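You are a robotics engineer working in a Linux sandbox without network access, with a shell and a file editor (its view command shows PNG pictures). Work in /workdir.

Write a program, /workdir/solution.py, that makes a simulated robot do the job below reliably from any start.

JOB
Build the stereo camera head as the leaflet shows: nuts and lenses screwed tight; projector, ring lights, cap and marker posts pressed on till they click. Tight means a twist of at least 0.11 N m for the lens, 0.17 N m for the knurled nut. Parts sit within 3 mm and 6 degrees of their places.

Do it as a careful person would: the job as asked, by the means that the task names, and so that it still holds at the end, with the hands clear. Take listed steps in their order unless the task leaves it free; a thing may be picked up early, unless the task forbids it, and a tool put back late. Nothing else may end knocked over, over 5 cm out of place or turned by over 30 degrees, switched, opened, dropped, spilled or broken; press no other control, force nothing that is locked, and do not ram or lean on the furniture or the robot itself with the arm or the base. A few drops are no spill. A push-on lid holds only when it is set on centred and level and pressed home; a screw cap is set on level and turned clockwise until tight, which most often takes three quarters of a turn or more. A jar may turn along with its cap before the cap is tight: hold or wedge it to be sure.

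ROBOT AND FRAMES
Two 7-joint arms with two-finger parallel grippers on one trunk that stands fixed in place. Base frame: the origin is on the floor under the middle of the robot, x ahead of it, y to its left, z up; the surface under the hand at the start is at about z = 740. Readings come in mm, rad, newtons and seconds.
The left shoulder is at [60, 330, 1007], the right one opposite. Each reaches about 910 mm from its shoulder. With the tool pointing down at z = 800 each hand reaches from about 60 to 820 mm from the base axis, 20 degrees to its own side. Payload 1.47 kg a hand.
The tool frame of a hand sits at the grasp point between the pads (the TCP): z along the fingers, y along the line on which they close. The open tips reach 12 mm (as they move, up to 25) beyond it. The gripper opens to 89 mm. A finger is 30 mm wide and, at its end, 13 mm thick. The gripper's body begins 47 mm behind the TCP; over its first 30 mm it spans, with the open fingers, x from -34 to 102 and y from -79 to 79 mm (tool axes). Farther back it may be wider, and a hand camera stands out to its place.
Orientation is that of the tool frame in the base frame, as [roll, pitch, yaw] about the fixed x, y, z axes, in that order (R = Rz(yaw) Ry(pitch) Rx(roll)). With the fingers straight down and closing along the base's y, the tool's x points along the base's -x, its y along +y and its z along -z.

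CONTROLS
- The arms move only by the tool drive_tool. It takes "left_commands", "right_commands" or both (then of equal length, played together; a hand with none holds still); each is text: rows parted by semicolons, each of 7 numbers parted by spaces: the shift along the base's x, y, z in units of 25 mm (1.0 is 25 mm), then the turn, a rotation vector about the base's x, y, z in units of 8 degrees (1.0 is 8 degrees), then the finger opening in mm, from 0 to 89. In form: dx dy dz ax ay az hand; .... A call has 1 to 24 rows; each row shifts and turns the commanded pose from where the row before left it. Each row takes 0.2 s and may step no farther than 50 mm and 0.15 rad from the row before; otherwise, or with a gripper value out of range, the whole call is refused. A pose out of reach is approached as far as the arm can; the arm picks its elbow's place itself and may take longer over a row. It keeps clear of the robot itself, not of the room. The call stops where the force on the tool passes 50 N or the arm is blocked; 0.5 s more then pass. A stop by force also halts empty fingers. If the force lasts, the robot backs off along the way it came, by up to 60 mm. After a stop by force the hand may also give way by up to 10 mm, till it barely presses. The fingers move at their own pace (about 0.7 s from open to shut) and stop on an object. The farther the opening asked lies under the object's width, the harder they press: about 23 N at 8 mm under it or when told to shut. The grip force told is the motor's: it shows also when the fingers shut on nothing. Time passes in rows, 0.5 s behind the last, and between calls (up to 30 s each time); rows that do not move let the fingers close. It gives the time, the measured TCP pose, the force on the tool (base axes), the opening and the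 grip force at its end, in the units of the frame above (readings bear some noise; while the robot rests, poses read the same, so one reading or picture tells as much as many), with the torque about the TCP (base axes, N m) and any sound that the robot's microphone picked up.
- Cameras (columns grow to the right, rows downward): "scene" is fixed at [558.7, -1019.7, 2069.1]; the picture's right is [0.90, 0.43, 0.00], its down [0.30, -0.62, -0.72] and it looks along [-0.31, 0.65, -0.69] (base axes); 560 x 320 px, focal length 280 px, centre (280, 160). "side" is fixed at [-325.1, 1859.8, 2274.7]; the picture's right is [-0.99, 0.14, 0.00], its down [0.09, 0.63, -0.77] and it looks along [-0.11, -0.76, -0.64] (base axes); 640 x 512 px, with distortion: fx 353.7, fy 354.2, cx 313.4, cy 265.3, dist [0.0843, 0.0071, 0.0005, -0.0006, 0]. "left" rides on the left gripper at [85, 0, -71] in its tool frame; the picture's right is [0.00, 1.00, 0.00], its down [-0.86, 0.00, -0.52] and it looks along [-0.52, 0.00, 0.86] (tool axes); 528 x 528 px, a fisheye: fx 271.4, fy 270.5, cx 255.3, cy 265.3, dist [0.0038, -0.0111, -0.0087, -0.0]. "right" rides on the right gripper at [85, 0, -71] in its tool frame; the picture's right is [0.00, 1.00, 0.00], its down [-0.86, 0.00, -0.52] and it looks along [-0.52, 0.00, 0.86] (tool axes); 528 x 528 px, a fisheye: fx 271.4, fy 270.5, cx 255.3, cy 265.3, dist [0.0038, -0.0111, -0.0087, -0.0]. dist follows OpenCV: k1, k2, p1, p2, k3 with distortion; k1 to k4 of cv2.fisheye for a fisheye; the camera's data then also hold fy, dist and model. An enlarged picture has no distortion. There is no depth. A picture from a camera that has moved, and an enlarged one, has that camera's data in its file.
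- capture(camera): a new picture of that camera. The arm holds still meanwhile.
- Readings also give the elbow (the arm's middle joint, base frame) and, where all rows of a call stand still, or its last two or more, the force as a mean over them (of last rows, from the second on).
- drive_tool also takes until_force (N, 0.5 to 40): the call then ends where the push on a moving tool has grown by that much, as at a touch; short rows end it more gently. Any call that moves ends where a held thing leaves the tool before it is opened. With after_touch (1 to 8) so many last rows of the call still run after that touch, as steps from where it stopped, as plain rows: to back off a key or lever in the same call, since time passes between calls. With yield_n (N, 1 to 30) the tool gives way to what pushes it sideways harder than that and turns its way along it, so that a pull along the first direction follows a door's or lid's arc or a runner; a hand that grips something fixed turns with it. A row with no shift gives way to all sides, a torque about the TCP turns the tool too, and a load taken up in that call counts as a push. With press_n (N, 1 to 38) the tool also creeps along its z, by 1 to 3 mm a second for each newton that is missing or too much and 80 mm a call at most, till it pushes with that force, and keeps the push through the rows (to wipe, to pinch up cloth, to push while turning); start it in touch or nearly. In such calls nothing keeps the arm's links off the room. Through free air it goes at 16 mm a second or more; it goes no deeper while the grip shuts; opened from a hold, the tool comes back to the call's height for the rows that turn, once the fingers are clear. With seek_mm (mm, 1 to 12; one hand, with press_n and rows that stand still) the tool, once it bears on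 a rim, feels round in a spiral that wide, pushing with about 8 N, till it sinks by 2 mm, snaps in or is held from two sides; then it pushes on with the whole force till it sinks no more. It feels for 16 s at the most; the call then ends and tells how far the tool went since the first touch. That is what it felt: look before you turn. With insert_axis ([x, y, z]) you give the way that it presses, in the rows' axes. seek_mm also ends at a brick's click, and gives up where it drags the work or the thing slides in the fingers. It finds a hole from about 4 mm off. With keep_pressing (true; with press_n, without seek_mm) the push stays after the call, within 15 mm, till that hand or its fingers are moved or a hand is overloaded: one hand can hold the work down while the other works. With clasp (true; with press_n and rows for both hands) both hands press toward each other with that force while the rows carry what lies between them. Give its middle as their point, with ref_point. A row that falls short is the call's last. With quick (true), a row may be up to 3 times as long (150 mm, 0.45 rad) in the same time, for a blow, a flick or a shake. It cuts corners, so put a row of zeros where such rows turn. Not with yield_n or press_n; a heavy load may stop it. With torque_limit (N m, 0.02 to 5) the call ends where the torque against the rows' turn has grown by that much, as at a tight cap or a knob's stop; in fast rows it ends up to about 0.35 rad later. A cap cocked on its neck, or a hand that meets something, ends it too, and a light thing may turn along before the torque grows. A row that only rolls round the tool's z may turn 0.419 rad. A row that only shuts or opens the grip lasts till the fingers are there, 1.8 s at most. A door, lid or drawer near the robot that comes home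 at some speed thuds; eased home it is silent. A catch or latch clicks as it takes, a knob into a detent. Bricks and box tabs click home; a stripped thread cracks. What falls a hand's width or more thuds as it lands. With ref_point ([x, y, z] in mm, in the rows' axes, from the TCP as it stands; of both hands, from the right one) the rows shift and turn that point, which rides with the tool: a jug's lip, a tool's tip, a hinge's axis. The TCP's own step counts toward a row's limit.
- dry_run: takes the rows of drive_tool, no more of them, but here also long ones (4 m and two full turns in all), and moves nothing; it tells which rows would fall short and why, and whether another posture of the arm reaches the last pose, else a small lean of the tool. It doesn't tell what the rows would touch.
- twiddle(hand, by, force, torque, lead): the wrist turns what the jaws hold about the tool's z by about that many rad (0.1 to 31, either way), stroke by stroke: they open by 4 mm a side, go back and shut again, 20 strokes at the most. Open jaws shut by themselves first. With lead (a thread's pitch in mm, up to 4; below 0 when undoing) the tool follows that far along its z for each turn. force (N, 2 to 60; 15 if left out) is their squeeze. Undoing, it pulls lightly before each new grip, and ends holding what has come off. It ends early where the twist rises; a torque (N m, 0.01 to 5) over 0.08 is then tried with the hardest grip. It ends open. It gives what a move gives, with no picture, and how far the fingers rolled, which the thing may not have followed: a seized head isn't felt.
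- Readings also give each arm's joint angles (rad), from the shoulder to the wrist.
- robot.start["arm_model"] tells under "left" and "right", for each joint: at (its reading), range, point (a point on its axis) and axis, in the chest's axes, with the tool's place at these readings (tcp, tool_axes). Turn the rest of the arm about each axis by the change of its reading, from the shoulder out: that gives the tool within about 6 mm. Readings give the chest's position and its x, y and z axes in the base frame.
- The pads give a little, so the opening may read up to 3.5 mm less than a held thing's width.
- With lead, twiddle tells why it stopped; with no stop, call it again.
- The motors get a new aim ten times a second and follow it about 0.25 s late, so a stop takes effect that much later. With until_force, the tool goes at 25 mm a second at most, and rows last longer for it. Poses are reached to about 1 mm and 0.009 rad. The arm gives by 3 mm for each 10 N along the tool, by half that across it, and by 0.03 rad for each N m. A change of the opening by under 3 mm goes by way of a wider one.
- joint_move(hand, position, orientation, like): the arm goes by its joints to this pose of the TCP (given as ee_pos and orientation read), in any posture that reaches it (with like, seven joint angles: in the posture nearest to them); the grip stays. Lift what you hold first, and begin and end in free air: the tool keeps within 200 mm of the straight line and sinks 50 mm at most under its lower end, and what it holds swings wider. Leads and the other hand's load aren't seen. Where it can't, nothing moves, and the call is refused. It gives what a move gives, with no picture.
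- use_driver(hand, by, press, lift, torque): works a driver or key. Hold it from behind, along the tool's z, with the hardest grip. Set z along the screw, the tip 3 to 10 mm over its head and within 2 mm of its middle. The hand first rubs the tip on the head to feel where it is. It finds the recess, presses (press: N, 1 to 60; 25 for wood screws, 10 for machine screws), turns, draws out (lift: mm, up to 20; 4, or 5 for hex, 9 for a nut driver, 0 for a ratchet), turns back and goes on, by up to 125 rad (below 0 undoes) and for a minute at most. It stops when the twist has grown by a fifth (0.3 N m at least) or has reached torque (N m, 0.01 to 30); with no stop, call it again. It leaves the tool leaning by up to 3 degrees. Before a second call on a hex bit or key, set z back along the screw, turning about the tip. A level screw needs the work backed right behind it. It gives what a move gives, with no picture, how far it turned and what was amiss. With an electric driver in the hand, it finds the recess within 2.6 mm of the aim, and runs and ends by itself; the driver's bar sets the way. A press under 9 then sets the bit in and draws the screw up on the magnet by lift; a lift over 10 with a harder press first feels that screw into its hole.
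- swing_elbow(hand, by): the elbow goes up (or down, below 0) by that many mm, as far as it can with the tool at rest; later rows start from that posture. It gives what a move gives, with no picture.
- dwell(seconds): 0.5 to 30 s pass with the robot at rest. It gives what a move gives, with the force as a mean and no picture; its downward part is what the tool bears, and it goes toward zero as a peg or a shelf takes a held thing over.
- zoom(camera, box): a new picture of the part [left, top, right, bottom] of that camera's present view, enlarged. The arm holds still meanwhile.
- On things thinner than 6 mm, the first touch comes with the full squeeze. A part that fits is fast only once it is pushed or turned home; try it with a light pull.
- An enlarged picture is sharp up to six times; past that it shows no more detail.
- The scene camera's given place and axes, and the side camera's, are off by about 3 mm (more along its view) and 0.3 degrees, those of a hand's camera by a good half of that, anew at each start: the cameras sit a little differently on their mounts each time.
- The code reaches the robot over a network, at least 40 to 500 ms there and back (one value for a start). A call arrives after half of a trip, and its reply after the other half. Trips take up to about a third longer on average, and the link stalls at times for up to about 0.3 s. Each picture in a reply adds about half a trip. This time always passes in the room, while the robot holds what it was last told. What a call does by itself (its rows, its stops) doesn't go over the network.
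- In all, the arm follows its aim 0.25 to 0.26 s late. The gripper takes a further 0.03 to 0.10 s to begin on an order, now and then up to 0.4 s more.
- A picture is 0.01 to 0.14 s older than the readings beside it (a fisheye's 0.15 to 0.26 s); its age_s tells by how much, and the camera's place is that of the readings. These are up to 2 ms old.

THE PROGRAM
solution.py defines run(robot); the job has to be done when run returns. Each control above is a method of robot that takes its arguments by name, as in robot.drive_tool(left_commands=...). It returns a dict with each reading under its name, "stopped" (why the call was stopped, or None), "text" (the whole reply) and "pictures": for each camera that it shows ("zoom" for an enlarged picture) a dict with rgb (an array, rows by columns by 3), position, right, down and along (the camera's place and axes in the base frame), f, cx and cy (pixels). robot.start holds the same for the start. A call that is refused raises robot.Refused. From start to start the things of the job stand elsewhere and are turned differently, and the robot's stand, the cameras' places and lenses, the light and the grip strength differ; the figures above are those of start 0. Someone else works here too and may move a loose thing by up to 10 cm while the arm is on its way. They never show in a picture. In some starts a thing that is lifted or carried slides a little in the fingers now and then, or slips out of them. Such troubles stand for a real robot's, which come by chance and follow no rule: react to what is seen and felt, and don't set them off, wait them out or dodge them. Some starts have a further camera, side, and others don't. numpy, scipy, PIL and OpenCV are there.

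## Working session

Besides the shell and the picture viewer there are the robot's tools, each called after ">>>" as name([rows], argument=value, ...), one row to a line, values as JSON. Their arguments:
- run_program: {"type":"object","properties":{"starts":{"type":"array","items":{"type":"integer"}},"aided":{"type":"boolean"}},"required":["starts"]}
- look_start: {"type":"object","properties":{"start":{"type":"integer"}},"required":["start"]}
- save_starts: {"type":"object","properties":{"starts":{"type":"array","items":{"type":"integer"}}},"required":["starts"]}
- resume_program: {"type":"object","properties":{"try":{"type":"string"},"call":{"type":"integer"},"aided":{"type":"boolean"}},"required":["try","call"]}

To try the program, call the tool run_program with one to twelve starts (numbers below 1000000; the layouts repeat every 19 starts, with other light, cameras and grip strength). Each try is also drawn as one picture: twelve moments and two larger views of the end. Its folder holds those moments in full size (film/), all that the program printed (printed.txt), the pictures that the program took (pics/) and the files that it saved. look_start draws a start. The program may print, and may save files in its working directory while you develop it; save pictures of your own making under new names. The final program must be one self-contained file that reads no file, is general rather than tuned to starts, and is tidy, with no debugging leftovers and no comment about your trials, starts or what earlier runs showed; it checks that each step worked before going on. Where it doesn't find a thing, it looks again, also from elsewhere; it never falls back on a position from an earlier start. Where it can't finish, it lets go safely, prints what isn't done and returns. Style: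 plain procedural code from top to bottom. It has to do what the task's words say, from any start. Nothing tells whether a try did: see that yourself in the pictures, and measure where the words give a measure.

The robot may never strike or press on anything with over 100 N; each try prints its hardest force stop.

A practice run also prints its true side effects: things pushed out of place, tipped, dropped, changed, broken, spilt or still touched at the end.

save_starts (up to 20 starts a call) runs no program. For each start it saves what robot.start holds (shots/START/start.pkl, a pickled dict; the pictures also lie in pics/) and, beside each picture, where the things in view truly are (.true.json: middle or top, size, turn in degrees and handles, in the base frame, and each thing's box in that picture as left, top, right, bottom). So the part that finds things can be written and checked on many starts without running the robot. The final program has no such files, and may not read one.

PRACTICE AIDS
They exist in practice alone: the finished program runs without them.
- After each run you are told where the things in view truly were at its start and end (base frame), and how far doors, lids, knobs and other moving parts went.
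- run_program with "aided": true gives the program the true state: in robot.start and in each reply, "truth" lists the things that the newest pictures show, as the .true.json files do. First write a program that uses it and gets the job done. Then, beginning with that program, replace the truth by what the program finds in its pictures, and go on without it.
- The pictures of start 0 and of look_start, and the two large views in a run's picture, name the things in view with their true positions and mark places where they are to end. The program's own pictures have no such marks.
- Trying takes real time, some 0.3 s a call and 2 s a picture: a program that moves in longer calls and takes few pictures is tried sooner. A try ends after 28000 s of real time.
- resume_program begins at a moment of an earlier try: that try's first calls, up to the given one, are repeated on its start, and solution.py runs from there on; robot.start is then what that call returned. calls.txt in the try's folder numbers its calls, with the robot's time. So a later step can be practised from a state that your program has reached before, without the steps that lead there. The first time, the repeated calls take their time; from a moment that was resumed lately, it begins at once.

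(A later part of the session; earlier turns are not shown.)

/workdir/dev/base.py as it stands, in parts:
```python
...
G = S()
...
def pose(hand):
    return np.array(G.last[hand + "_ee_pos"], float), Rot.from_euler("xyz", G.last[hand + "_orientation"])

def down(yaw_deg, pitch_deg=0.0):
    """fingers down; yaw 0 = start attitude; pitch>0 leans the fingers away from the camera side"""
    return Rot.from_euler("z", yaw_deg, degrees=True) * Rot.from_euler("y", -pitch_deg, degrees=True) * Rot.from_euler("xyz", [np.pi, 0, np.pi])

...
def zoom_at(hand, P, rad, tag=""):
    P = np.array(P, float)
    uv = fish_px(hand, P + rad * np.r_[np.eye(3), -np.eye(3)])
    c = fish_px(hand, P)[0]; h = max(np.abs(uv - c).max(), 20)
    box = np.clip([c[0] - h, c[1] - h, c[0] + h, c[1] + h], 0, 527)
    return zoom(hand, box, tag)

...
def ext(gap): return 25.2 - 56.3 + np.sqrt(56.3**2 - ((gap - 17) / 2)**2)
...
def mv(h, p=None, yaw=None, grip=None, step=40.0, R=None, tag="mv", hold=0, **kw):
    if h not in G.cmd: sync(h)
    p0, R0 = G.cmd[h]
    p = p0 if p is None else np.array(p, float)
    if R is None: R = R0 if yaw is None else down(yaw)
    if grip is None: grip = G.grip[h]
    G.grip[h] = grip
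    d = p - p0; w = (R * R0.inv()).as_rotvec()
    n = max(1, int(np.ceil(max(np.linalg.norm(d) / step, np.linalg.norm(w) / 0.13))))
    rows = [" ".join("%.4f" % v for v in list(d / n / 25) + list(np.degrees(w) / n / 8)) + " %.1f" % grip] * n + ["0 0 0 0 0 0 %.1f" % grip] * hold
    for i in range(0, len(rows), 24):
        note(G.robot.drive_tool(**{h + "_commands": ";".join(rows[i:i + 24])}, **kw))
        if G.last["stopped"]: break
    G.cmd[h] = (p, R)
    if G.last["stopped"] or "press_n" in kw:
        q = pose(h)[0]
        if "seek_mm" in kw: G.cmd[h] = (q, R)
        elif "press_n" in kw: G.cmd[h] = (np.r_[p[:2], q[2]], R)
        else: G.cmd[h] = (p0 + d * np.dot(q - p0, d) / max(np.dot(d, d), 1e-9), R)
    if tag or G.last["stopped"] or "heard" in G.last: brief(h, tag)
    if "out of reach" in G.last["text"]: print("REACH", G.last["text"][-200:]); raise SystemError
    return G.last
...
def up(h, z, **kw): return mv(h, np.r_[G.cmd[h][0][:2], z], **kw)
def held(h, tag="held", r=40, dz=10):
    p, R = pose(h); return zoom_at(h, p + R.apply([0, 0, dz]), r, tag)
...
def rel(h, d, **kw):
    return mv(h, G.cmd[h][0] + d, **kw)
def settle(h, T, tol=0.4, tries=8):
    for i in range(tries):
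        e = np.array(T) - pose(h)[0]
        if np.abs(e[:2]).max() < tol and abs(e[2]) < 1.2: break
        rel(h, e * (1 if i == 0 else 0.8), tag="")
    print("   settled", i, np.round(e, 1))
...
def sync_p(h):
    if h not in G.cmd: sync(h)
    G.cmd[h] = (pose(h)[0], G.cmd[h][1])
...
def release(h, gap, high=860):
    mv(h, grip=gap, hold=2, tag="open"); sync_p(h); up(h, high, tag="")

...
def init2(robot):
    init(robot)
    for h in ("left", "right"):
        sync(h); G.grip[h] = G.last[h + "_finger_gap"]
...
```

>>> resume_program(try="009_start0", call=86, aided=true)

```text
start 0: the program ran to its end; ended at 348 s after 143 calls; force stops 0; side effects: none; picture: runs/016_start0/film.png
truly, at the start (base frame, mm): face plate middle [738.0, 13.0, 744.0], turned -90.0 degrees; camera module middle [699.0, 272.0, 761.0], turned 164.0 degrees; camera module middle [553.0, -229.0, 761.0], turned 30.0 degrees; dot projector middle [468.0, 179.0, 765.0], turned 91.0 degrees; diffuser cap middle [429.0, 112.0, 746.0], turned 123.0 degrees; lens middle [523.0, 299.0, 759.0], turned -42.0 degrees; ring light middle [545.0, 182.0, 747.0], turned -178.0 degrees; knurled nut middle [610.0, 293.0, 748.0], turned -43.0 degrees; lens middle [575.0, -403.0, 759.0], turned 93.0 degrees; ring light middle [741.0, -201.0, 747.0], turned 48.0 degrees; knurled nut middle [621.0, -211.0, 748.0], turned 160.0 degrees; marker post middle [460.0, 50.0, 789.0], turned 90.0 degrees; marker post middle [460.0, -10.0, 789.0], turned 90.0 degrees; marker post middle [460.0, -70.0, 789.0], turned 90.0 degrees; stereo head body middle [595.0, -10.0, 767.0], turned -90.0 degrees
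truly, at the end (base frame, mm): face plate middle [591.0, -9.0, 782.0], turned -92.0 degrees; camera module middle [594.0, 55.0, 769.0], turned 178.0 degrees; camera module middle [589.0, -73.0, 769.0], turned -2.0 degrees; dot projector middle [592.0, -9.0, 773.0], turned 88.0 degrees; diffuser cap middle [592.0, -9.0, 795.0], turned 123.0 degrees; lens middle [594.0, 55.0, 805.0], turned -41.0 degrees; ring light middle [594.0, 55.0, 794.0], turned -178.0 degrees; knurled nut middle [610.0, 293.0, 748.0], turned -43.0 degrees; lens middle [575.0, -403.0, 759.0], turned 93.0 degrees; ring light middle [741.0, -201.0, 747.0], turned 48.0 degrees; knurled nut middle [621.0, -211.0, 748.0], turned 160.0 degrees; marker post middle [545.0, 93.0, 790.0], turned 90.0 degrees; marker post middle [460.0, -10.0, 789.0], turned 90.0 degrees; marker post middle [460.0, -70.0, 789.0], turned 90.0 degrees; stereo head body middle [592.0, -9.0, 767.0], turned -92.0 degrees; red plug middle [445.0, -518.0, 747.0], turned 0.0 degrees
gap 28.4/22.6 J7 -1.154 {'stopped': 'stopped in row 8 (left hand): the force on the tool changed by as much as was asked; the commanded pose now li'}
   rel [ 0.7 -0.2 -8.6]
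   truth diffuser cap [592.0, -9.0, 796.0] 123.0 0
282 mv l [591.6  -8.5 813.5] F[-0.4, 0.6, 0.4] T[-0.04, -0.02, -0.02] gap 28.4/22.6 J7 -1.154 {'stopped': 'stopped in row 10 (left hand): the force on the tool changed by as much as was asked; the commanded pose now l', 'heard': 'snap'}
   truth diffuser cap [592.0, -9.0, 795.0] 123.0 0
285 open l [592.8  -9.  813.6] F[-0.2, 0.5, -0.2] T[0.01, -0.01, 0.0] gap 44.3/0.1 J7 -1.154 
   settled 2 [0.1 0.6 0.5]
297 shut l [544.9 181.5 763.6] F[-0.6, -0.1, -0.4] T[0.0, 0.0, -0.01] gap 53.8/22.7 J7 -1.484 
    ring light [545. 182.] offset [-0.5  0.  23.6]
298 lift l [544.7 180.6 881.6] F[0.3, -0.2, -0.3] T[-0.02, 0.04, 0.0] gap 53.8/22.6 J7 -1.367 
   truth stereo head body [591.0, -9.0, 767.0] -92.0 0
   truth stereo head body [591.0, -9.0, 767.0] -92.0 0
   settled 4 [-0.6 -0.5 -1.2]
314 mv l [593.6  55.  810.2] F[-0.1, 0.2, 1.8] T[0.0, -0.04, 0.03] gap 53.8/22.2 J7 -1.25 {'stopped': 'stopped in row 22 (left hand): the force on the tool changed by as much as was asked; the commanded pose now l', 'heard': 'snap'}
   rel [  0.4   0.5 -36.4]
   truth ring light [594.0, 56.0, 794.0] -178.0 0
318 mv l [594.   54.2 809.4] F[-2.7, 2.5, 14.3] T[0.04, 0.14, 0.0] gap 53.8/22.7 J7 -1.25 
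   truth ring light [594.0, 55.0, 794.0] -178.0 0
321 open l [593.8  54.2 809.4] F[0.5, 0.5, 0.3] T[0.0, 0.02, -0.02] gap 69.7/0.1 J7 -1.248 
   settled 1 [ 0.2 -0.2 -1.1]
331 shut l [459.4  50.7 834.1] F[0.5, 0.3, 0.1] T[0.01, -0.02, -0.01] gap 18.2/23.3 J7 -1.054 
    marker post [460.  50.] offset [ 0.5  0.  94.1]
332 lift l [460.1  50.3 923.2] F[0.0, -1.1, -0.1] T[0.01, -0.01, 0.02] gap 18.2/22.9 J7 -0.997 
   truth stereo head body [592.0, -9.0, 767.0] -92.0 0
   truth stereo head body [592.0, -9.0, 767.0] -92.0 0
   settled 1 [ 0.4  0.4 -0.8]
340 mv l [544.   92.3 845.1] F[0.4, -0.6, -0.2] T[0.01, -0.02, 0.03] gap 18.2/22.4 J7 -1.251 {'stopped': 'stopped in row 4 (left hand): the force on the tool changed by as much as was asked; the commanded pose now li'}
   rel [-1.5 -0.9  0.5]
   truth marker post [544.0, 91.0, 800.0] 90.0 0
344 mv l [546.   91.  844.3] F[-0.7, -1.1, 11.6] T[0.0, 0.04, -0.02] gap 18.2/22.9 J7 -1.253 
   truth marker post [545.0, 92.0, 798.0] 90.0 2
346 open l [543.6  92.4 835.6] F[0.4, -0.6, -0.1] T[0.02, 0.03, 0.01] gap 39.7/0.0 J7 -1.255
```

```bash
cd /workdir; cat runs/016_start0/printed.txt | sed 's/stopped in row/row/; s/the commanded pose[^}]*//' | cut -c1-260 | tail -n +12
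```

```text
    face plate [695.  53.] offset [-0.1  0.  21.8]
155 lift l [698.8  50.8 831.7] F[-0.6, 0.0, -0.8] T[-0.01, 0.0, -0.02] gap 57.7/23.2 J7 -1.306 
157 mv l [595.2 -11.9 835.6] F[0.3, 0.2, -1.4] T[0.05, 0.0, -0.01] gap 57.7/23.5 J7 -1.201 
158 mv l [595.8 -11.7 826.2] F[0.8, -0.1, -0.9] T[0.0, -0.01, -0.01] gap 57.7/23.6 J7 -1.201 
   settled 1 [ 0.2 -0.1  0.4]
159 settled l [594.8 -10.  822.4] F[0.2, -0.7, -0.1] T[-0.02, -0.03, 0.01] gap 57.7/23.2 J7 -1.204 
161 mv l [595.4 -10.6 811.5] F[0.5, -0.3, -0.2] T[0.02, 0.02, 0.04] gap 57.7/22.4 J7 -1.206 {'stopped': 'row 6 (left hand): the force on the tool changed by as much as was asked; }
   truth face plate [595.0, -11.0, 794.0] -90.0 0
180 seek l [591.5  -7.2 796.5] F[0.1, -2.4, 5.9] T[-0.1, -0.03, 0.73] gap 57.7/22.6 J7 -1.237 {'the left tool went since the first touch': '[-3.6, 3.5, -3.5]'}
   rel [ -3.5   2.9 -23.3]
182 open l [591.4  -7.2 796.6] F[-0.1, 0.4, 0.0] T[0.01, 0.0, 0.02] gap 75.7/0.1 J7 -1.236 
   truth face plate [591.0, -8.0, 782.0] -93.0 0
   settled 2 [ 0.3 -0.3  1.2]
196 shut l [522.4 299.2 781.6] F[-0.4, 0.9, 0.3] T[-0.01, -0.01, 0.0] gap 31.9/22.9 J7 -1.777 
    lens [523. 299.] offset [ 0.2  0.  41.6]
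198 lift l [524.3 298.3 882.1] F[1.1, -0.1, -0.8] T[0.03, 0.02, -0.02] gap 31.9/22.9 J7 -1.621 
   not seen stereo head body
   truth stereo head body [591.0, -9.0, 767.0] -92.0 0
   settled 2 [ 0.3  0.3 -0.6]
207 mv l [593.6  55.6 829.2] F[-0.4, 0.0, 1.1] T[0.02, -0.03, 0.01] gap 31.9/23.2 J7 -1.328 {'stopped': 'row 5 (left hand): the force on the tool changed by as much as was asked; }
   rel [ 0.4  0.4 -2.4]
   truth lens [594.0, 55.0, 807.0] -42.0 0
210 roll 1.52 l [593.7  55.7 829.1] F[1.4, -2.4, -0.8] T[-0.09, -0.07, 0.05] gap 31.9/22.2 J7 -2.724 
   truth lens [593.0, 56.0, 807.0] -129.0 0
216 regrip l [593.2  55.3 829.3] F[0.4, 0.1, 0.2] T[-0.02, 0.02, 0.05] gap 31.6/22.6 J7 2.871 
220 roll 6.22 l [593.8  55.3 828.4] F[-0.5, -2.0, 2.5] T[-0.12, 0.05, 0.0] gap 31.6/23.0 J7 -2.876 
   truth lens [594.0, 55.0, 806.0] -126.0 0
226 regrip l [593.6  55.4 827.6] F[0.2, -0.4, -0.1] T[-0.03, 0.01, -0.01] gap 31.6/23.3 J7 2.878 
230 roll 6.23 l [593.6  54.9 826.8] F[-0.8, -0.3, 2.0] T[-0.01, 0.07, -0.02] gap 31.6/22.6 J7 -2.868 
   truth lens [594.0, 55.0, 805.0] -123.0 0
236 regrip l [594.   55.2 826.6] F[0.0, -0.4, 2.4] T[0.0, 0.02, 0.01] gap 31.7/22.5 J7 2.861 
239 roll 6.21 l [594.   55.6 825.4] F[1.4, 1.0, 0.0] T[0.05, -0.04, -0.12] gap 31.7/22.5 J7 -1.632 {'stopped': 'row 14 (left hand): the torque grew by the amount asked; }
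   truth lens [594.0, 55.0, 805.0] -30.0 0
   truth stereo head body [591.0, -9.0, 767.0] -92.0 0
253 twiddle {'by': 2, 'lead': 1.0, 'torque': 0.16} l [594.   55.3 825.6] F[0.7, 0.3, 0.2] T[0.01, 0.02, -0.06] gap 47.4/0.1 J7 -1.827 {'stopped': 'the twist at the wrist rose to the torque asked for', 'fingers rolled': '0.035', 'strokes': '2'}
        {'stopped': 'the twist at the wrist rose to the torque asked for'}
   truth lens [594.0, 55.0, 805.0] -41.0 0
   truth stereo head body [591.0, -9.0, 767.0] -92.0 0
255 mv l [595.   55.1 881.1] F[0.3, 0.2, 0.4] T[-0.07, -0.04, -0.04] gap 47.4/0.0 J7 -1.806 
256 roll -0.51 l [594.4  55.4 880.6] F[-1.1, 0.1, 0.5] T[-0.02, 0.02, 0.01] gap 47.4/0.0 J7 -1.326 
   settled 3 [-0.5 -0.5  0.7]
267 shut l [429.5 112.5 766.2] F[0.0, -0.4, -0.2] T[-0.03, 0.0, -0.01] gap 28.4/23.1 J7 -1.19 
    diffuser cap [429. 112.] offset [ 0.5  0.  26.2]
268 lift l [428.2 111.3 880.3] F[0.5, -0.4, 0.0] T[-0.02, 0.0, 0.0] gap 28.4/22.7 J7 -1.026 
   truth stereo head body [591.0, -9.0, 767.0] -92.0 0
   truth stereo head body [591.0, -9.0, 767.0] -92.0 0
   settled 2 [-0.4  0.5  0.2]
278 mv l [591.7  -8.7 815.6] F[0.1, 0.8, -0.5] T[-0.05, -0.01, 0.01] gap 28.4/22.6 J7 -1.154 {'stopped': 'row 8 (left hand): the force on the tool changed by as much as was asked; }
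   rel [ 0.7 -0.2 -8.6]
   truth diffuser cap [592.0, -9.0, 796.0] 123.0 0
282 mv l [591.6  -8.5 813.5] F[-0.4, 0.6, 0.4] T[-0.04, -0.02, -0.02] gap 28.4/22.6 J7 -1.154 {'stopped': 'row 10 (left hand): the force on the tool changed by as much as was asked; }
   truth diffuser cap [592.0, -9.0, 795.0] 123.0 0
285 open l [592.8  -9.  813.6] F[-0.2, 0.5, -0.2] T[0.01, -0.01, 0.0] gap 44.3/0.1 J7 -1.154 
   settled 2 [0.1 0.6 0.5]
297 shut l [544.9 181.5 763.6] F[-0.6, -0.1, -0.4] T[0.0, 0.0, -0.01] gap 53.8/22.7 J7 -1.484 
    ring light [545. 182.] offset [-0.5  0.  23.6]
298 lift l [544.7 180.6 881.6] F[0.3, -0.2, -0.3] T[-0.02, 0.04, 0.0] gap 53.8/22.6 J7 -1.367 
   truth stereo head body [591.0, -9.0, 767.0] -92.0 0
   truth stereo head body [591.0, -9.0, 767.0] -92.0 0
   settled 4 [-0.6 -0.5 -1.2]
314 mv l [593.6  55.  810.2] F[-0.1, 0.2, 1.8] T[0.0, -0.04, 0.03] gap 53.8/22.2 J7 -1.25 {'stopped': 'row 22 (left hand): the force on the tool changed by as much as was asked; }
   rel [  0.4   0.5 -36.4]
   truth ring light [594.0, 56.0, 794.0] -178.0 0
318 mv l [594.   54.2 809.4] F[-2.7, 2.5, 14.3] T[0.04, 0.14, 0.0] gap 53.8/22.7 J7 -1.25 
   truth ring light [594.0, 55.0, 794.0] -178.0 0
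321 open l [593.8  54.2 809.4] F[0.5, 0.5, 0.3] T[0.0, 0.02, -0.02] gap 69.7/0.1 J7 -1.248 
   settled 1 [ 0.2 -0.2 -1.1]
331 shut l [459.4  50.7 834.1] F[0.5, 0.3, 0.1] T[0.01, -0.02, -0.01] gap 18.2/23.3 J7 -1.054 
    marker post [460.  50.] offset [ 0.5  0.  94.1]
332 lift l [460.1  50.3 923.2] F[0.0, -1.1, -0.1] T[0.01, -0.01, 0.02] gap 18.2/22.9 J7 -0.997 
   truth stereo head body [592.0, -9.0, 767.0] -92.0 0
   truth stereo head body [592.0, -9.0, 767.0] -92.0 0
   settled 1 [ 0.4  0.4 -0.8]
340 mv l [544.   92.3 845.1] F[0.4, -0.6, -0.2] T[0.01, -0.02, 0.03] gap 18.2/22.4 J7 -1.251 {'stopped': 'row 4 (left hand): the force on the tool changed by as much as was asked; }
   rel [-1.5 -0.9  0.5]
   truth marker post [544.0, 91.0, 800.0] 90.0 0
344 mv l [546.   91.  844.3] F[-0.7, -1.1, 11.6] T[0.0, 0.04, -0.02] gap 18.2/22.9 J7 -1.253 
   truth marker post [545.0, 92.0, 798.0] 90.0 2
346 open l [543.6  92.4 835.6] F[0.4, -0.6, -0.1] T[0.02, 0.03, 0.01] gap 39.7/0.0 J7 -1.255 
```

```bash
cd /workdir; cat dev/base.py > solution.py; cat >> solution.py <<'EOF'
def run(robot):
    init2(robot)
    h="left"; T=np.array([545,90,870.])
    mv(h,T,90,tag="")
    def err(tag):
        p,R=pose(h); print(tag,np.round(p-G.cmd[h][0],1),np.round(np.degrees((R*G.cmd[h][1].inv()).as_rotvec()),2),G.last["left_joint angles"],round(G.last["clock"],1))
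    err("arr")
    for k in range(4):
        rel(h,[0,0,8],tag=""); err("up8  ")
        rel(h,[0,0,-8],tag=""); err("down8")
    for k in range(5):
        rel(h,[0,0,-2],tag=""); err("down2")
    for k in range(3):
        mv(h,hold=3,tag=""); err("hold")
    for k in range(3):
        rel(h,[0,0,8],step=1,tag=""); err("up8 slow ")
        rel(h,[0,0,-8],step=1,tag=""); err("down8 slow")
    for k in range(6):
        rel(h,[0.4,0,0],tag=""); err("x+.4")
    for k in range(6):
        rel(h,[0,0.4,0],tag=""); err("y+.4")
    for k in range(3):
        rel(h,[0,0,8],tag=""); err("up8  ")
        rel(h,[0,0,-8],step=2,until_force=5,tag=""); err("down8 guarded")
EOF
```

```text
(no output)
```

>>> resume_program(try="009_start0", call=86)

```text
start 0: the program ran to its end; ended at 178 s after 43 calls; force stops 0; side effects: none; picture: runs/017_start0/film.png
truly, at the start (base frame, mm): face plate middle [738.0, 13.0, 744.0], turned -90.0 degrees; camera module middle [699.0, 272.0, 761.0], turned 164.0 degrees; camera module middle [553.0, -229.0, 761.0], turned 30.0 degrees; dot projector middle [468.0, 179.0, 765.0], turned 91.0 degrees; diffuser cap middle [429.0, 112.0, 746.0], turned 123.0 degrees; lens middle [523.0, 299.0, 759.0], turned -42.0 degrees; ring light middle [545.0, 182.0, 747.0], turned -178.0 degrees; knurled nut middle [610.0, 293.0, 748.0], turned -43.0 degrees; lens middle [575.0, -403.0, 759.0], turned 93.0 degrees; ring light middle [741.0, -201.0, 747.0], turned 48.0 degrees; knurled nut middle [621.0, -211.0, 748.0], turned 160.0 degrees; marker post middle [460.0, 50.0, 789.0], turned 90.0 degrees; marker post middle [460.0, -10.0, 789.0], turned 90.0 degrees; marker post middle [460.0, -70.0, 789.0], turned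 90.0 degrees; stereo head body middle [595.0, -10.0, 767.0], turned -90.0 degrees
truly, at the end (base frame, mm): face plate middle [738.0, 13.0, 744.0], turned -90.0 degrees; camera module middle [595.0, 55.0, 769.0], turned -180.0 degrees; camera module middle [595.0, -73.0, 769.0], turned 0.0 degrees; dot projector middle [595.0, -10.0, 773.0], turned 90.0 degrees; diffuser cap middle [429.0, 112.0, 746.0], turned 123.0 degrees; lens middle [523.0, 299.0, 759.0], turned -42.0 degrees; ring light middle [545.0, 182.0, 747.0], turned -178.0 degrees; knurled nut middle [610.0, 293.0, 748.0], turned -43.0 degrees; lens middle [575.0, -403.0, 759.0], turned 93.0 degrees; ring light middle [741.0, -201.0, 747.0], turned 48.0 degrees; knurled nut middle [621.0, -211.0, 748.0], turned 160.0 degrees; marker post middle [460.0, 50.0, 789.0], turned 90.0 degrees; marker post middle [460.0, -10.0, 789.0], turned 90.0 degrees; marker post middle [460.0, -70.0, 789.0], turned 90.0 degrees; stereo head body middle [595.0, -10.0, 767.0], turned -90.0 degrees; red plug middle [445.0, -518.0, 747.0], turned 0.0 degrees
0.899, -1.176] 140.6
hold [ 4.1 -1.  -1.3] [0.11 0.26 0.05] [0.635, 0.379, -0.197, 1.878, 0.093, 0.899, -1.176] 142.2
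up8 slow  [ 5.1 -1.9 -1.3] [0.11 0.26 0.05] [0.635, 0.37, -0.195, 1.864, 0.089, 0.922, -1.175] 144.7
down8 slow [ 3.9 -1.2 -0.7] [0.11 0.26 0.05] [0.634, 0.377, -0.194, 1.878, 0.091, 0.901, -1.175] 147.1
up8 slow  [ 4.2 -2.  -1.5] [0.11 0.26 0.05] [0.634, 0.368, -0.194, 1.869, 0.089, 0.918, -1.173] 149.5
down8 slow [ 4.2 -1.5 -1.4] [0.11 0.26 0.05] [0.632, 0.379, -0.19, 1.876, 0.091, 0.901, -1.175] 152.0
up8 slow  [ 3.8 -0.5 -1.1] [0.11 0.26 0.05] [0.63, 0.365, -0.192, 1.871, 0.087, 0.918, -1.173] 154.5
down8 slow [ 5.5 -1.7 -2.5] [0.11 0.26 0.05] [0.667, 0.389, -0.232, 1.871, 0.112, 0.901, -1.19] 157.0
x+.4 [ 4.8 -1.8 -1.7] [0.11 0.26 0.05] [0.667, 0.387, -0.232, 1.871, 0.112, 0.902, -1.189] 158.1
x+.4 [ 4.4 -1.8 -1.8] [0.11 0.26 0.05] [0.667, 0.387, -0.232, 1.871, 0.112, 0.902, -1.189] 159.1
x+.4 [ 5.2 -0.9 -1.6] [0.11 0.26 0.05] [0.665, 0.389, -0.232, 1.868, 0.112, 0.902, -1.192] 160.1
x+.4 [ 4.6 -0.9 -1.9] [0.11 0.26 0.05] [0.665, 0.389, -0.232, 1.868, 0.112, 0.902, -1.192] 161.2
x+.4 [ 5.3 -0.4 -2. ] [0.11 0.26 0.05] [0.663, 0.391, -0.232, 1.864, 0.113, 0.904, -1.194] 162.3
x+.4 [ 4.8 -0.5 -2.1] [0.11 0.26 0.05] [0.663, 0.391, -0.232, 1.866, 0.113, 0.904, -1.194] 163.3
y+.4 [ 4.8 -0.9 -2.1] [0.11 0.26 0.05] [0.663, 0.391, -0.232, 1.866, 0.113, 0.904, -1.194] 164.4
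y+.4 [ 4.5 -0.9 -1.8] [0.11 0.26 0.05] [0.663, 0.389, -0.232, 1.868, 0.112, 0.904, -1.194] 165.4
y+.4 [ 4.6 -1.6 -1.6] [0.11 0.26 0.05] [0.663, 0.389, -0.232, 1.868, 0.112, 0.904, -1.194] 166.5
y+.4 [ 4.1 -0.9 -1.7] [0.11 0.26 0.05] [0.663, 0.386, -0.232, 1.871, 0.112, 0.902, -1.194] 167.6
y+.4 [ 4.2 -1.5 -1.6] [0.11 0.26 0.05] [0.663, 0.386, -0.232, 1.871, 0.112, 0.902, -1.194] 168.6
y+.4 [ 4.2 -1.9 -1.6] [0.11 0.26 0.05] [0.663, 0.386, -0.232, 1.871, 0.112, 0.902, -1.194] 169.7
up8   [ 3.9 -1.7 -1.3] [0.11 0.26 0.05] [0.663, 0.374, -0.234, 1.864, 0.106, 0.922, -1.19] 170.8
down8 guarded [ 3.4 -0.8 -1.7] [0.11 0.26 0.05] [0.66, 0.384, -0.23, 1.874, 0.11, 0.902, -1.194] 172.4
up8   [ 2.2 -1.3 -2.5] [0.11 0.26 0.05] [0.661, 0.37, -0.23, 1.873, 0.105, 0.916, -1.189] 173.4
down8 guarded [ 4.2 -1.8 -2.7] [0.11 0.26 0.05] [0.658, 0.387, -0.227, 1.871, 0.11, 0.901, -1.192] 175.2
up8   [ 4.3 -0.6 -1.6] [0.11 0.26 0.05] [0.656, 0.374, -0.229, 1.864, 0.105, 0.922, -1.19] 176.3
down8 guarded [ 3.6 -0.6 -2. ] [ 0.11  0.44 -0.01] [0.654, 0.386, -0.225, 1.873, 0.108, 0.902, -1.194] 177.9
```

```bash
cd /workdir; cat runs/017_start0/printed.txt
```

```text
arr [ 5.2 -2.4  0.7] [ 0.11  0.32 -0.01] [0.648, 0.367, -0.211, 1.857, 0.094, 0.932, -1.176] 123.1
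up8   [ 5.5 -1.4  0.9] [ 0.11  0.32 -0.01] [0.648, 0.356, -0.211, 1.848, 0.091, 0.953, -1.176] 124.1
down8 [ 6.  -1.5  0.5] [ 0.11  0.32 -0.01] [0.644, 0.368, -0.208, 1.857, 0.094, 0.93, -1.178] 125.2
up8   [ 4.7 -2.  -1.3] [ 0.11  0.32 -0.01] [0.646, 0.358, -0.208, 1.854, 0.091, 0.946, -1.175] 126.4
down8 [ 4.7 -2.6 -1.7] [ 0.11  0.32 -0.01] [0.644, 0.37, -0.204, 1.861, 0.093, 0.927, -1.175] 127.5
up8   [ 4.6 -1.5 -1.5] [ 0.11  0.32 -0.01] [0.642, 0.354, -0.206, 1.857, 0.089, 0.944, -1.173] 128.7
down8 [ 4.5 -0.5 -1.8] [ 0.11  0.38 -0.01] [0.639, 0.367, -0.202, 1.868, 0.091, 0.925, -1.176] 129.7
up8   [ 5.5 -0.5 -2.3] [0.11 0.26 0.05] [0.639, 0.358, -0.202, 1.855, 0.089, 0.942, -1.175] 130.7
down8 [ 3.8 -1.1 -1.6] [0.11 0.26 0.05] [0.639, 0.365, -0.201, 1.869, 0.089, 0.923, -1.175] 131.9
down2 [ 4.2 -2.1 -1.6] [0.11 0.26 0.05] [0.639, 0.37, -0.199, 1.866, 0.091, 0.92, -1.173] 133.0
down2 [ 5.1 -1.8 -0.6] [0.11 0.26 0.05] [0.637, 0.374, -0.199, 1.866, 0.093, 0.918, -1.176] 134.0
down2 [ 4.  -2.2 -0.8] [0.11 0.26 0.05] [0.639, 0.374, -0.197, 1.871, 0.093, 0.911, -1.175] 135.1
down2 [ 3.7 -0.9 -1.3] [0.11 0.26 0.05] [0.637, 0.375, -0.197, 1.876, 0.093, 0.906, -1.176] 136.2
down2 [ 4.  -1.  -1.3] [0.11 0.26 0.05] [0.635, 0.379, -0.197, 1.878, 0.093, 0.901, -1.176] 137.2
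hold [ 4.1 -1.  -1.3] [0.11 0.26 0.05] [0.635, 0.379, -0.197, 1.878, 0.093, 0.899, -1.176] 138.9
hold [ 4.1 -1.  -1.3] [0.11 0.26 0.05] [0.635, 0.379, -0.197, 1.878, 0.093, 0.899, -1.176] 140.6
hold [ 4.1 -1.  -1.3] [0.11 0.26 0.05] [0.635, 0.379, -0.197, 1.878, 0.093, 0.899, -1.176] 142.2
up8 slow  [ 5.1 -1.9 -1.3] [0.11 0.26 0.05] [0.635, 0.37, -0.195, 1.864, 0.089, 0.922, -1.175] 144.7
down8 slow [ 3.9 -1.2 -0.7] [0.11 0.26 0.05] [0.634, 0.377, -0.194, 1.878, 0.091, 0.901, -1.175] 147.1
up8 slow  [ 4.2 -2.  -1.5] [0.11 0.26 0.05] [0.634, 0.368, -0.194, 1.869, 0.089, 0.918, -1.173] 149.5
down8 slow [ 4.2 -1.5 -1.4] [0.11 0.26 0.05] [0.632, 0.379, -0.19, 1.876, 0.091, 0.901, -1.175] 152.0
up8 slow  [ 3.8 -0.5 -1.1] [0.11 0.26 0.05] [0.63, 0.365, -0.192, 1.871, 0.087, 0.918, -1.173] 154.5
down8 slow [ 5.5 -1.7 -2.5] [0.11 0.26 0.05] [0.667, 0.389, -0.232, 1.871, 0.112, 0.901, -1.19] 157.0
x+.4 [ 4.8 -1.8 -1.7] [0.11 0.26 0.05] [0.667, 0.387, -0.232, 1.871, 0.112, 0.902, -1.189] 158.1
x+.4 [ 4.4 -1.8 -1.8] [0.11 0.26 0.05] [0.667, 0.387, -0.232, 1.871, 0.112, 0.902, -1.189] 159.1
x+.4 [ 5.2 -0.9 -1.6] [0.11 0.26 0.05] [0.665, 0.389, -0.232, 1.868, 0.112, 0.902, -1.192] 160.1
x+.4 [ 4.6 -0.9 -1.9] [0.11 0.26 0.05] [0.665, 0.389, -0.232, 1.868, 0.112, 0.902, -1.192] 161.2
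x+.4 [ 5.3 -0.4 -2. ] [0.11 0.26 0.05] [0.663, 0.391, -0.232, 1.864, 0.113, 0.904, -1.194] 162.3
x+.4 [ 4.8 -0.5 -2.1] [0.11 0.26 0.05] [0.663, 0.391, -0.232, 1.866, 0.113, 0.904, -1.194] 163.3
y+.4 [ 4.8 -0.9 -2.1] [0.11 0.26 0.05] [0.663, 0.391, -0.232, 1.866, 0.113, 0.904, -1.194] 164.4
y+.4 [ 4.5 -0.9 -1.8] [0.11 0.26 0.05] [0.663, 0.389, -0.232, 1.868, 0.112, 0.904, -1.194] 165.4
y+.4 [ 4.6 -1.6 -1.6] [0.11 0.26 0.05] [0.663, 0.389, -0.232, 1.868, 0.112, 0.904, -1.194] 166.5
y+.4 [ 4.1 -0.9 -1.7] [0.11 0.26 0.05] [0.663, 0.386, -0.232, 1.871, 0.112, 0.902, -1.194] 167.6
y+.4 [ 4.2 -1.5 -1.6] [0.11 0.26 0.05] [0.663, 0.386, -0.232, 1.871, 0.112, 0.902, -1.194] 168.6
y+.4 [ 4.2 -1.9 -1.6] [0.11 0.26 0.05] [0.663, 0.386, -0.232, 1.871, 0.112, 0.902, -1.194] 169.7
up8   [ 3.9 -1.7 -1.3] [0.11 0.26 0.05] [0.663, 0.374, -0.234, 1.864, 0.106, 0.922, -1.19] 170.8
down8 guarded [ 3.4 -0.8 -1.7] [0.11 0.26 0.05] [0.66, 0.384, -0.23, 1.874, 0.11, 0.902, -1.194] 172.4
up8   [ 2.2 -1.3 -2.5] [0.11 0.26 0.05] [0.661, 0.37, -0.23, 1.873, 0.105, 0.916, -1.189] 173.4
down8 guarded [ 4.2 -1.8 -2.7] [0.11 0.26 0.05] [0.658, 0.387, -0.227, 1.871, 0.11, 0.901, -1.192] 175.2
up8   [ 4.3 -0.6 -1.6] [0.11 0.26 0.05] [0.656, 0.374, -0.229, 1.864, 0.105, 0.922, -1.19] 176.3
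down8 guarded [ 3.6 -0.6 -2. ] [ 0.11  0.44 -0.01] [0.654, 0.386, -0.225, 1.873, 0.108, 0.902, -1.194] 177.9
```

```bash
cd /workdir; cat dev/base.py > solution.py; cat >> solution.py <<'EOF'
SIDE={"left":1,"right":-1}
def reach(h,p,m=25):
    return np.hypot(p[0]-60,p[1]-330*SIDE[h]) < 76+np.sqrt(645**2-(p[2]-760)**2)-m
def snap(h,P,rad,tag):
    zoom_at(h,P,rad,tag); G.shots[-1]["truth"]=G.zt
def zoom(cam, box, tag=""):
    r = G.robot.zoom(camera=cam, box=[int(b) for b in box])
    pic = r["pictures"]["zoom"]; G.zt=r.get("truth")
    G.shots.append(dict(pic=pic, hand=cam, tag=tag, truth=G.zt, box=box, pose=(G.last.get(cam + "_ee_pos"), G.last.get(cam + "_orientation")), gap=G.last.get(cam+"_finger_gap")))
    return pic
def tr(name,near):
    c=[t for t in G.zt if t["name"]==name]
    if not c: return None
    return min(c,key=lambda t:np.hypot(*(np.array(t["centre"][:2])-near[:2])))
SPEC={"camera module":(36,15),"dot projector":(36,15),"knurled nut":(25,6),"lens":(32,16),"ring light":(54,2),"diffuser cap":(29,2),"face plate":(58,1),"marker post":(19,66)}
def run(robot):
  try:
    init2(robot); ALL=robot.start["truth"]
    for h in SIDE:
        mv(h,[520,210*SIDE[h],1090],10*SIDE[h]*0,tag="")
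    for h in SIDE:
        for box in ([60,0,270,170],[250,0,460,170],[40,140,270,330],[250,140,480,330]): zoom(h,box,"survey")
    seen={}
    for s in G.shots:
        for t in s["truth"]: seen[(t["name"],tuple(t["centre"]))]=t
    for t in ALL: seen[(t["name"],tuple(t["centre"]))]=t
    ALL=list(seen.values())
    B=np.array([t for t in ALL if t["name"]=="stereo head body"][0]["centre"],float); B[2]=762
    for h in SIDE: mv(h,[400,330*SIDE[h],1000],70*SIDE[h],tag="")
    for h in SIDE:
        s=SIDE[h]
        for yaw,dist,tilt,pitch in ((45,230,25,0),(135,300,5,0),(225,210,5,0),(100,200,20,-22)):
            R=down(yaw*s,pitch); ray=np.array([-np.sin(np.radians(tilt)),0,np.cos(np.radians(tilt))])
            P=B+[0,s*40,0]
            for k in range(20):
                p=P-R.apply(np.array([85,0,-71.])+dist*ray)
                if reach(h,p): break
                P=P+[-8,s*8,0]
            mv(h,p,R=R,tag="",hold=1); zoom_at(h,B+[0,s*20,0],105,"calib")
        mv(h,[400,330*s,1000],70*s,tag="")
    rng=np.random.default_rng(int(abs(robot.start["left_ee_pos"][0]*10)))
    parts=[t for t in ALL if t["name"] in SPEC]; rng.shuffle(parts)
    done=set(); todo=[]
    for t in parts:
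        c=np.array(t["centre"],float); h="left" if c[1]>0 else "right"
        if t["name"] in done or not reach(h,[c[0],c[1],860],10): continue
        if t["name"]!="marker post" and np.hypot(c[0]-B[0]+135,max(abs(c[1]-B[1])-60,0))<130: continue
        done.add(t["name"]); todo.append((h,t["name"]=="marker post",t))
    todo.sort(key=lambda a:a[:2]); prev=None
    for h,_,t in todo:
        s=SIDE[h]; name=t["name"]; w,tip=SPEC[name]; c=np.array(t["centre"],float)
        if prev and prev!=h: up(prev,950,tag=""); mv(prev,[400,330*SIDE[prev],1000],70*SIDE[prev],tag="")
        prev=h
        yaw=90*s
        if name=="camera module": yaw+=(t["yaw"]+45)%90-45
        if name in("dot projector",): 
            d=(t["yaw"]-90+45)%180-45; yaw=90*s+(d if s>0 or d<45 else d-180)
        if name=="face plate": yaw+=(t["yaw"]%180)-90
        sync_p(h); up(h,max(880,G.cmd[h][0][2]),tag=""); mv(h,[c[0],c[1],880 if name!="marker post" else 900],yaw,min(89,w+22),tag="",hold=1)
        zoom_at(h,c,120 if name=="face plate" else 45,"close "+name); t2=tr(name,c)
        if t2 is None or np.hypot(*(np.array(t2["centre"])-c)[:2])>2: print("MOVED",name,c,t2 and t2["centre"]); continue
        z=740+tip+ext(w)
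        mv(h,[c[0],c[1],z+14],tag=""); sync_p(h); mv(h,[c[0],c[1],z+6],tag=""); sync_p(h); mv(h,[c[0],c[1],z],step=4,until_force=8,tag="")
        mv(h,grip=0,hold=1,tag=""); r=(110,10) if name=="face plate" else (55,45) if name=="marker post" else (36,22)
        def look(tag):
            held(h,tag+" "+name,*r); p,R=pose(h); t3=tr(name,p)
            print("  ",name,tag,"gap",G.last[h+"_finger_gap"],G.last[h+"_finger_force"],t3 and (np.round(R.inv().apply(t3["centre"]-p),1),t3["tilt"],t3["centre"]),round(G.last["clock"]))
            return t3
        look("gripped")
        rel(h,[0,0,62],tag="")
        if name=="marker post":
            T=np.r_[B[0]-50,B[1]+(100 if s>0 else -110),z+10.5]
            sync_p(h); mv(h,T+[0,0,25],tag=""); look("carried")
            sync_p(h); mv(h,T+[0,0,3],tag=""); settle(h,T+[0,0,2],0.5,3)
            rel(h,[0,0,-14],step=2,until_force=4); print(np.round(pose(h)[0]-T,1))
            if pose(h)[0][2]>T[2]-3: mv(h,press_n=6,seek_mm=3,hold=2,tag="seek")
            rel(h,[0,0,-14],step=1,until_force=15); print(np.round(pose(h)[0]-T,1)); look("pressed")
            release(h,40,920); continue
        d=np.array([0,s*60.,0])+(np.array([-60,0,0]) if name!="face plate" else 0)
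        if name!="face plate" and c[0]<480: d[0]=0
        for k in range(2):
            rel(h,d,tag=""); rel(h,-d,tag="")
            if G.last[h+"_finger_gap"]<5: break
        look("carried")
        if G.last[h+"_finger_gap"]>5:
            rel(h,[0,0,-45],tag=""); rel(h,[0,0,-20],step=4,until_force=5,tag="")
        mv(h,grip=min(89,w+16),hold=1,tag=""); sync_p(h); up(h,880,tag="")
  finally:
    pickle.dump(dict(shots=G.shots,fish=G.fish,start={k:v for k,v in robot.start.items() if k!="pictures"}),open("data.pkl","wb"))
EOF
sed -i 's/    if tag or G.last\["stopped"\] or "heard" in G.last: brief(h, tag)/    if tag or (G.last["stopped"] and "as much as was" not in G.last["stopped"]) or "heard" in G.last: brief(h, tag)/' solution.py; cp solution.py dev/collect.py
```

```text
(no output)
```

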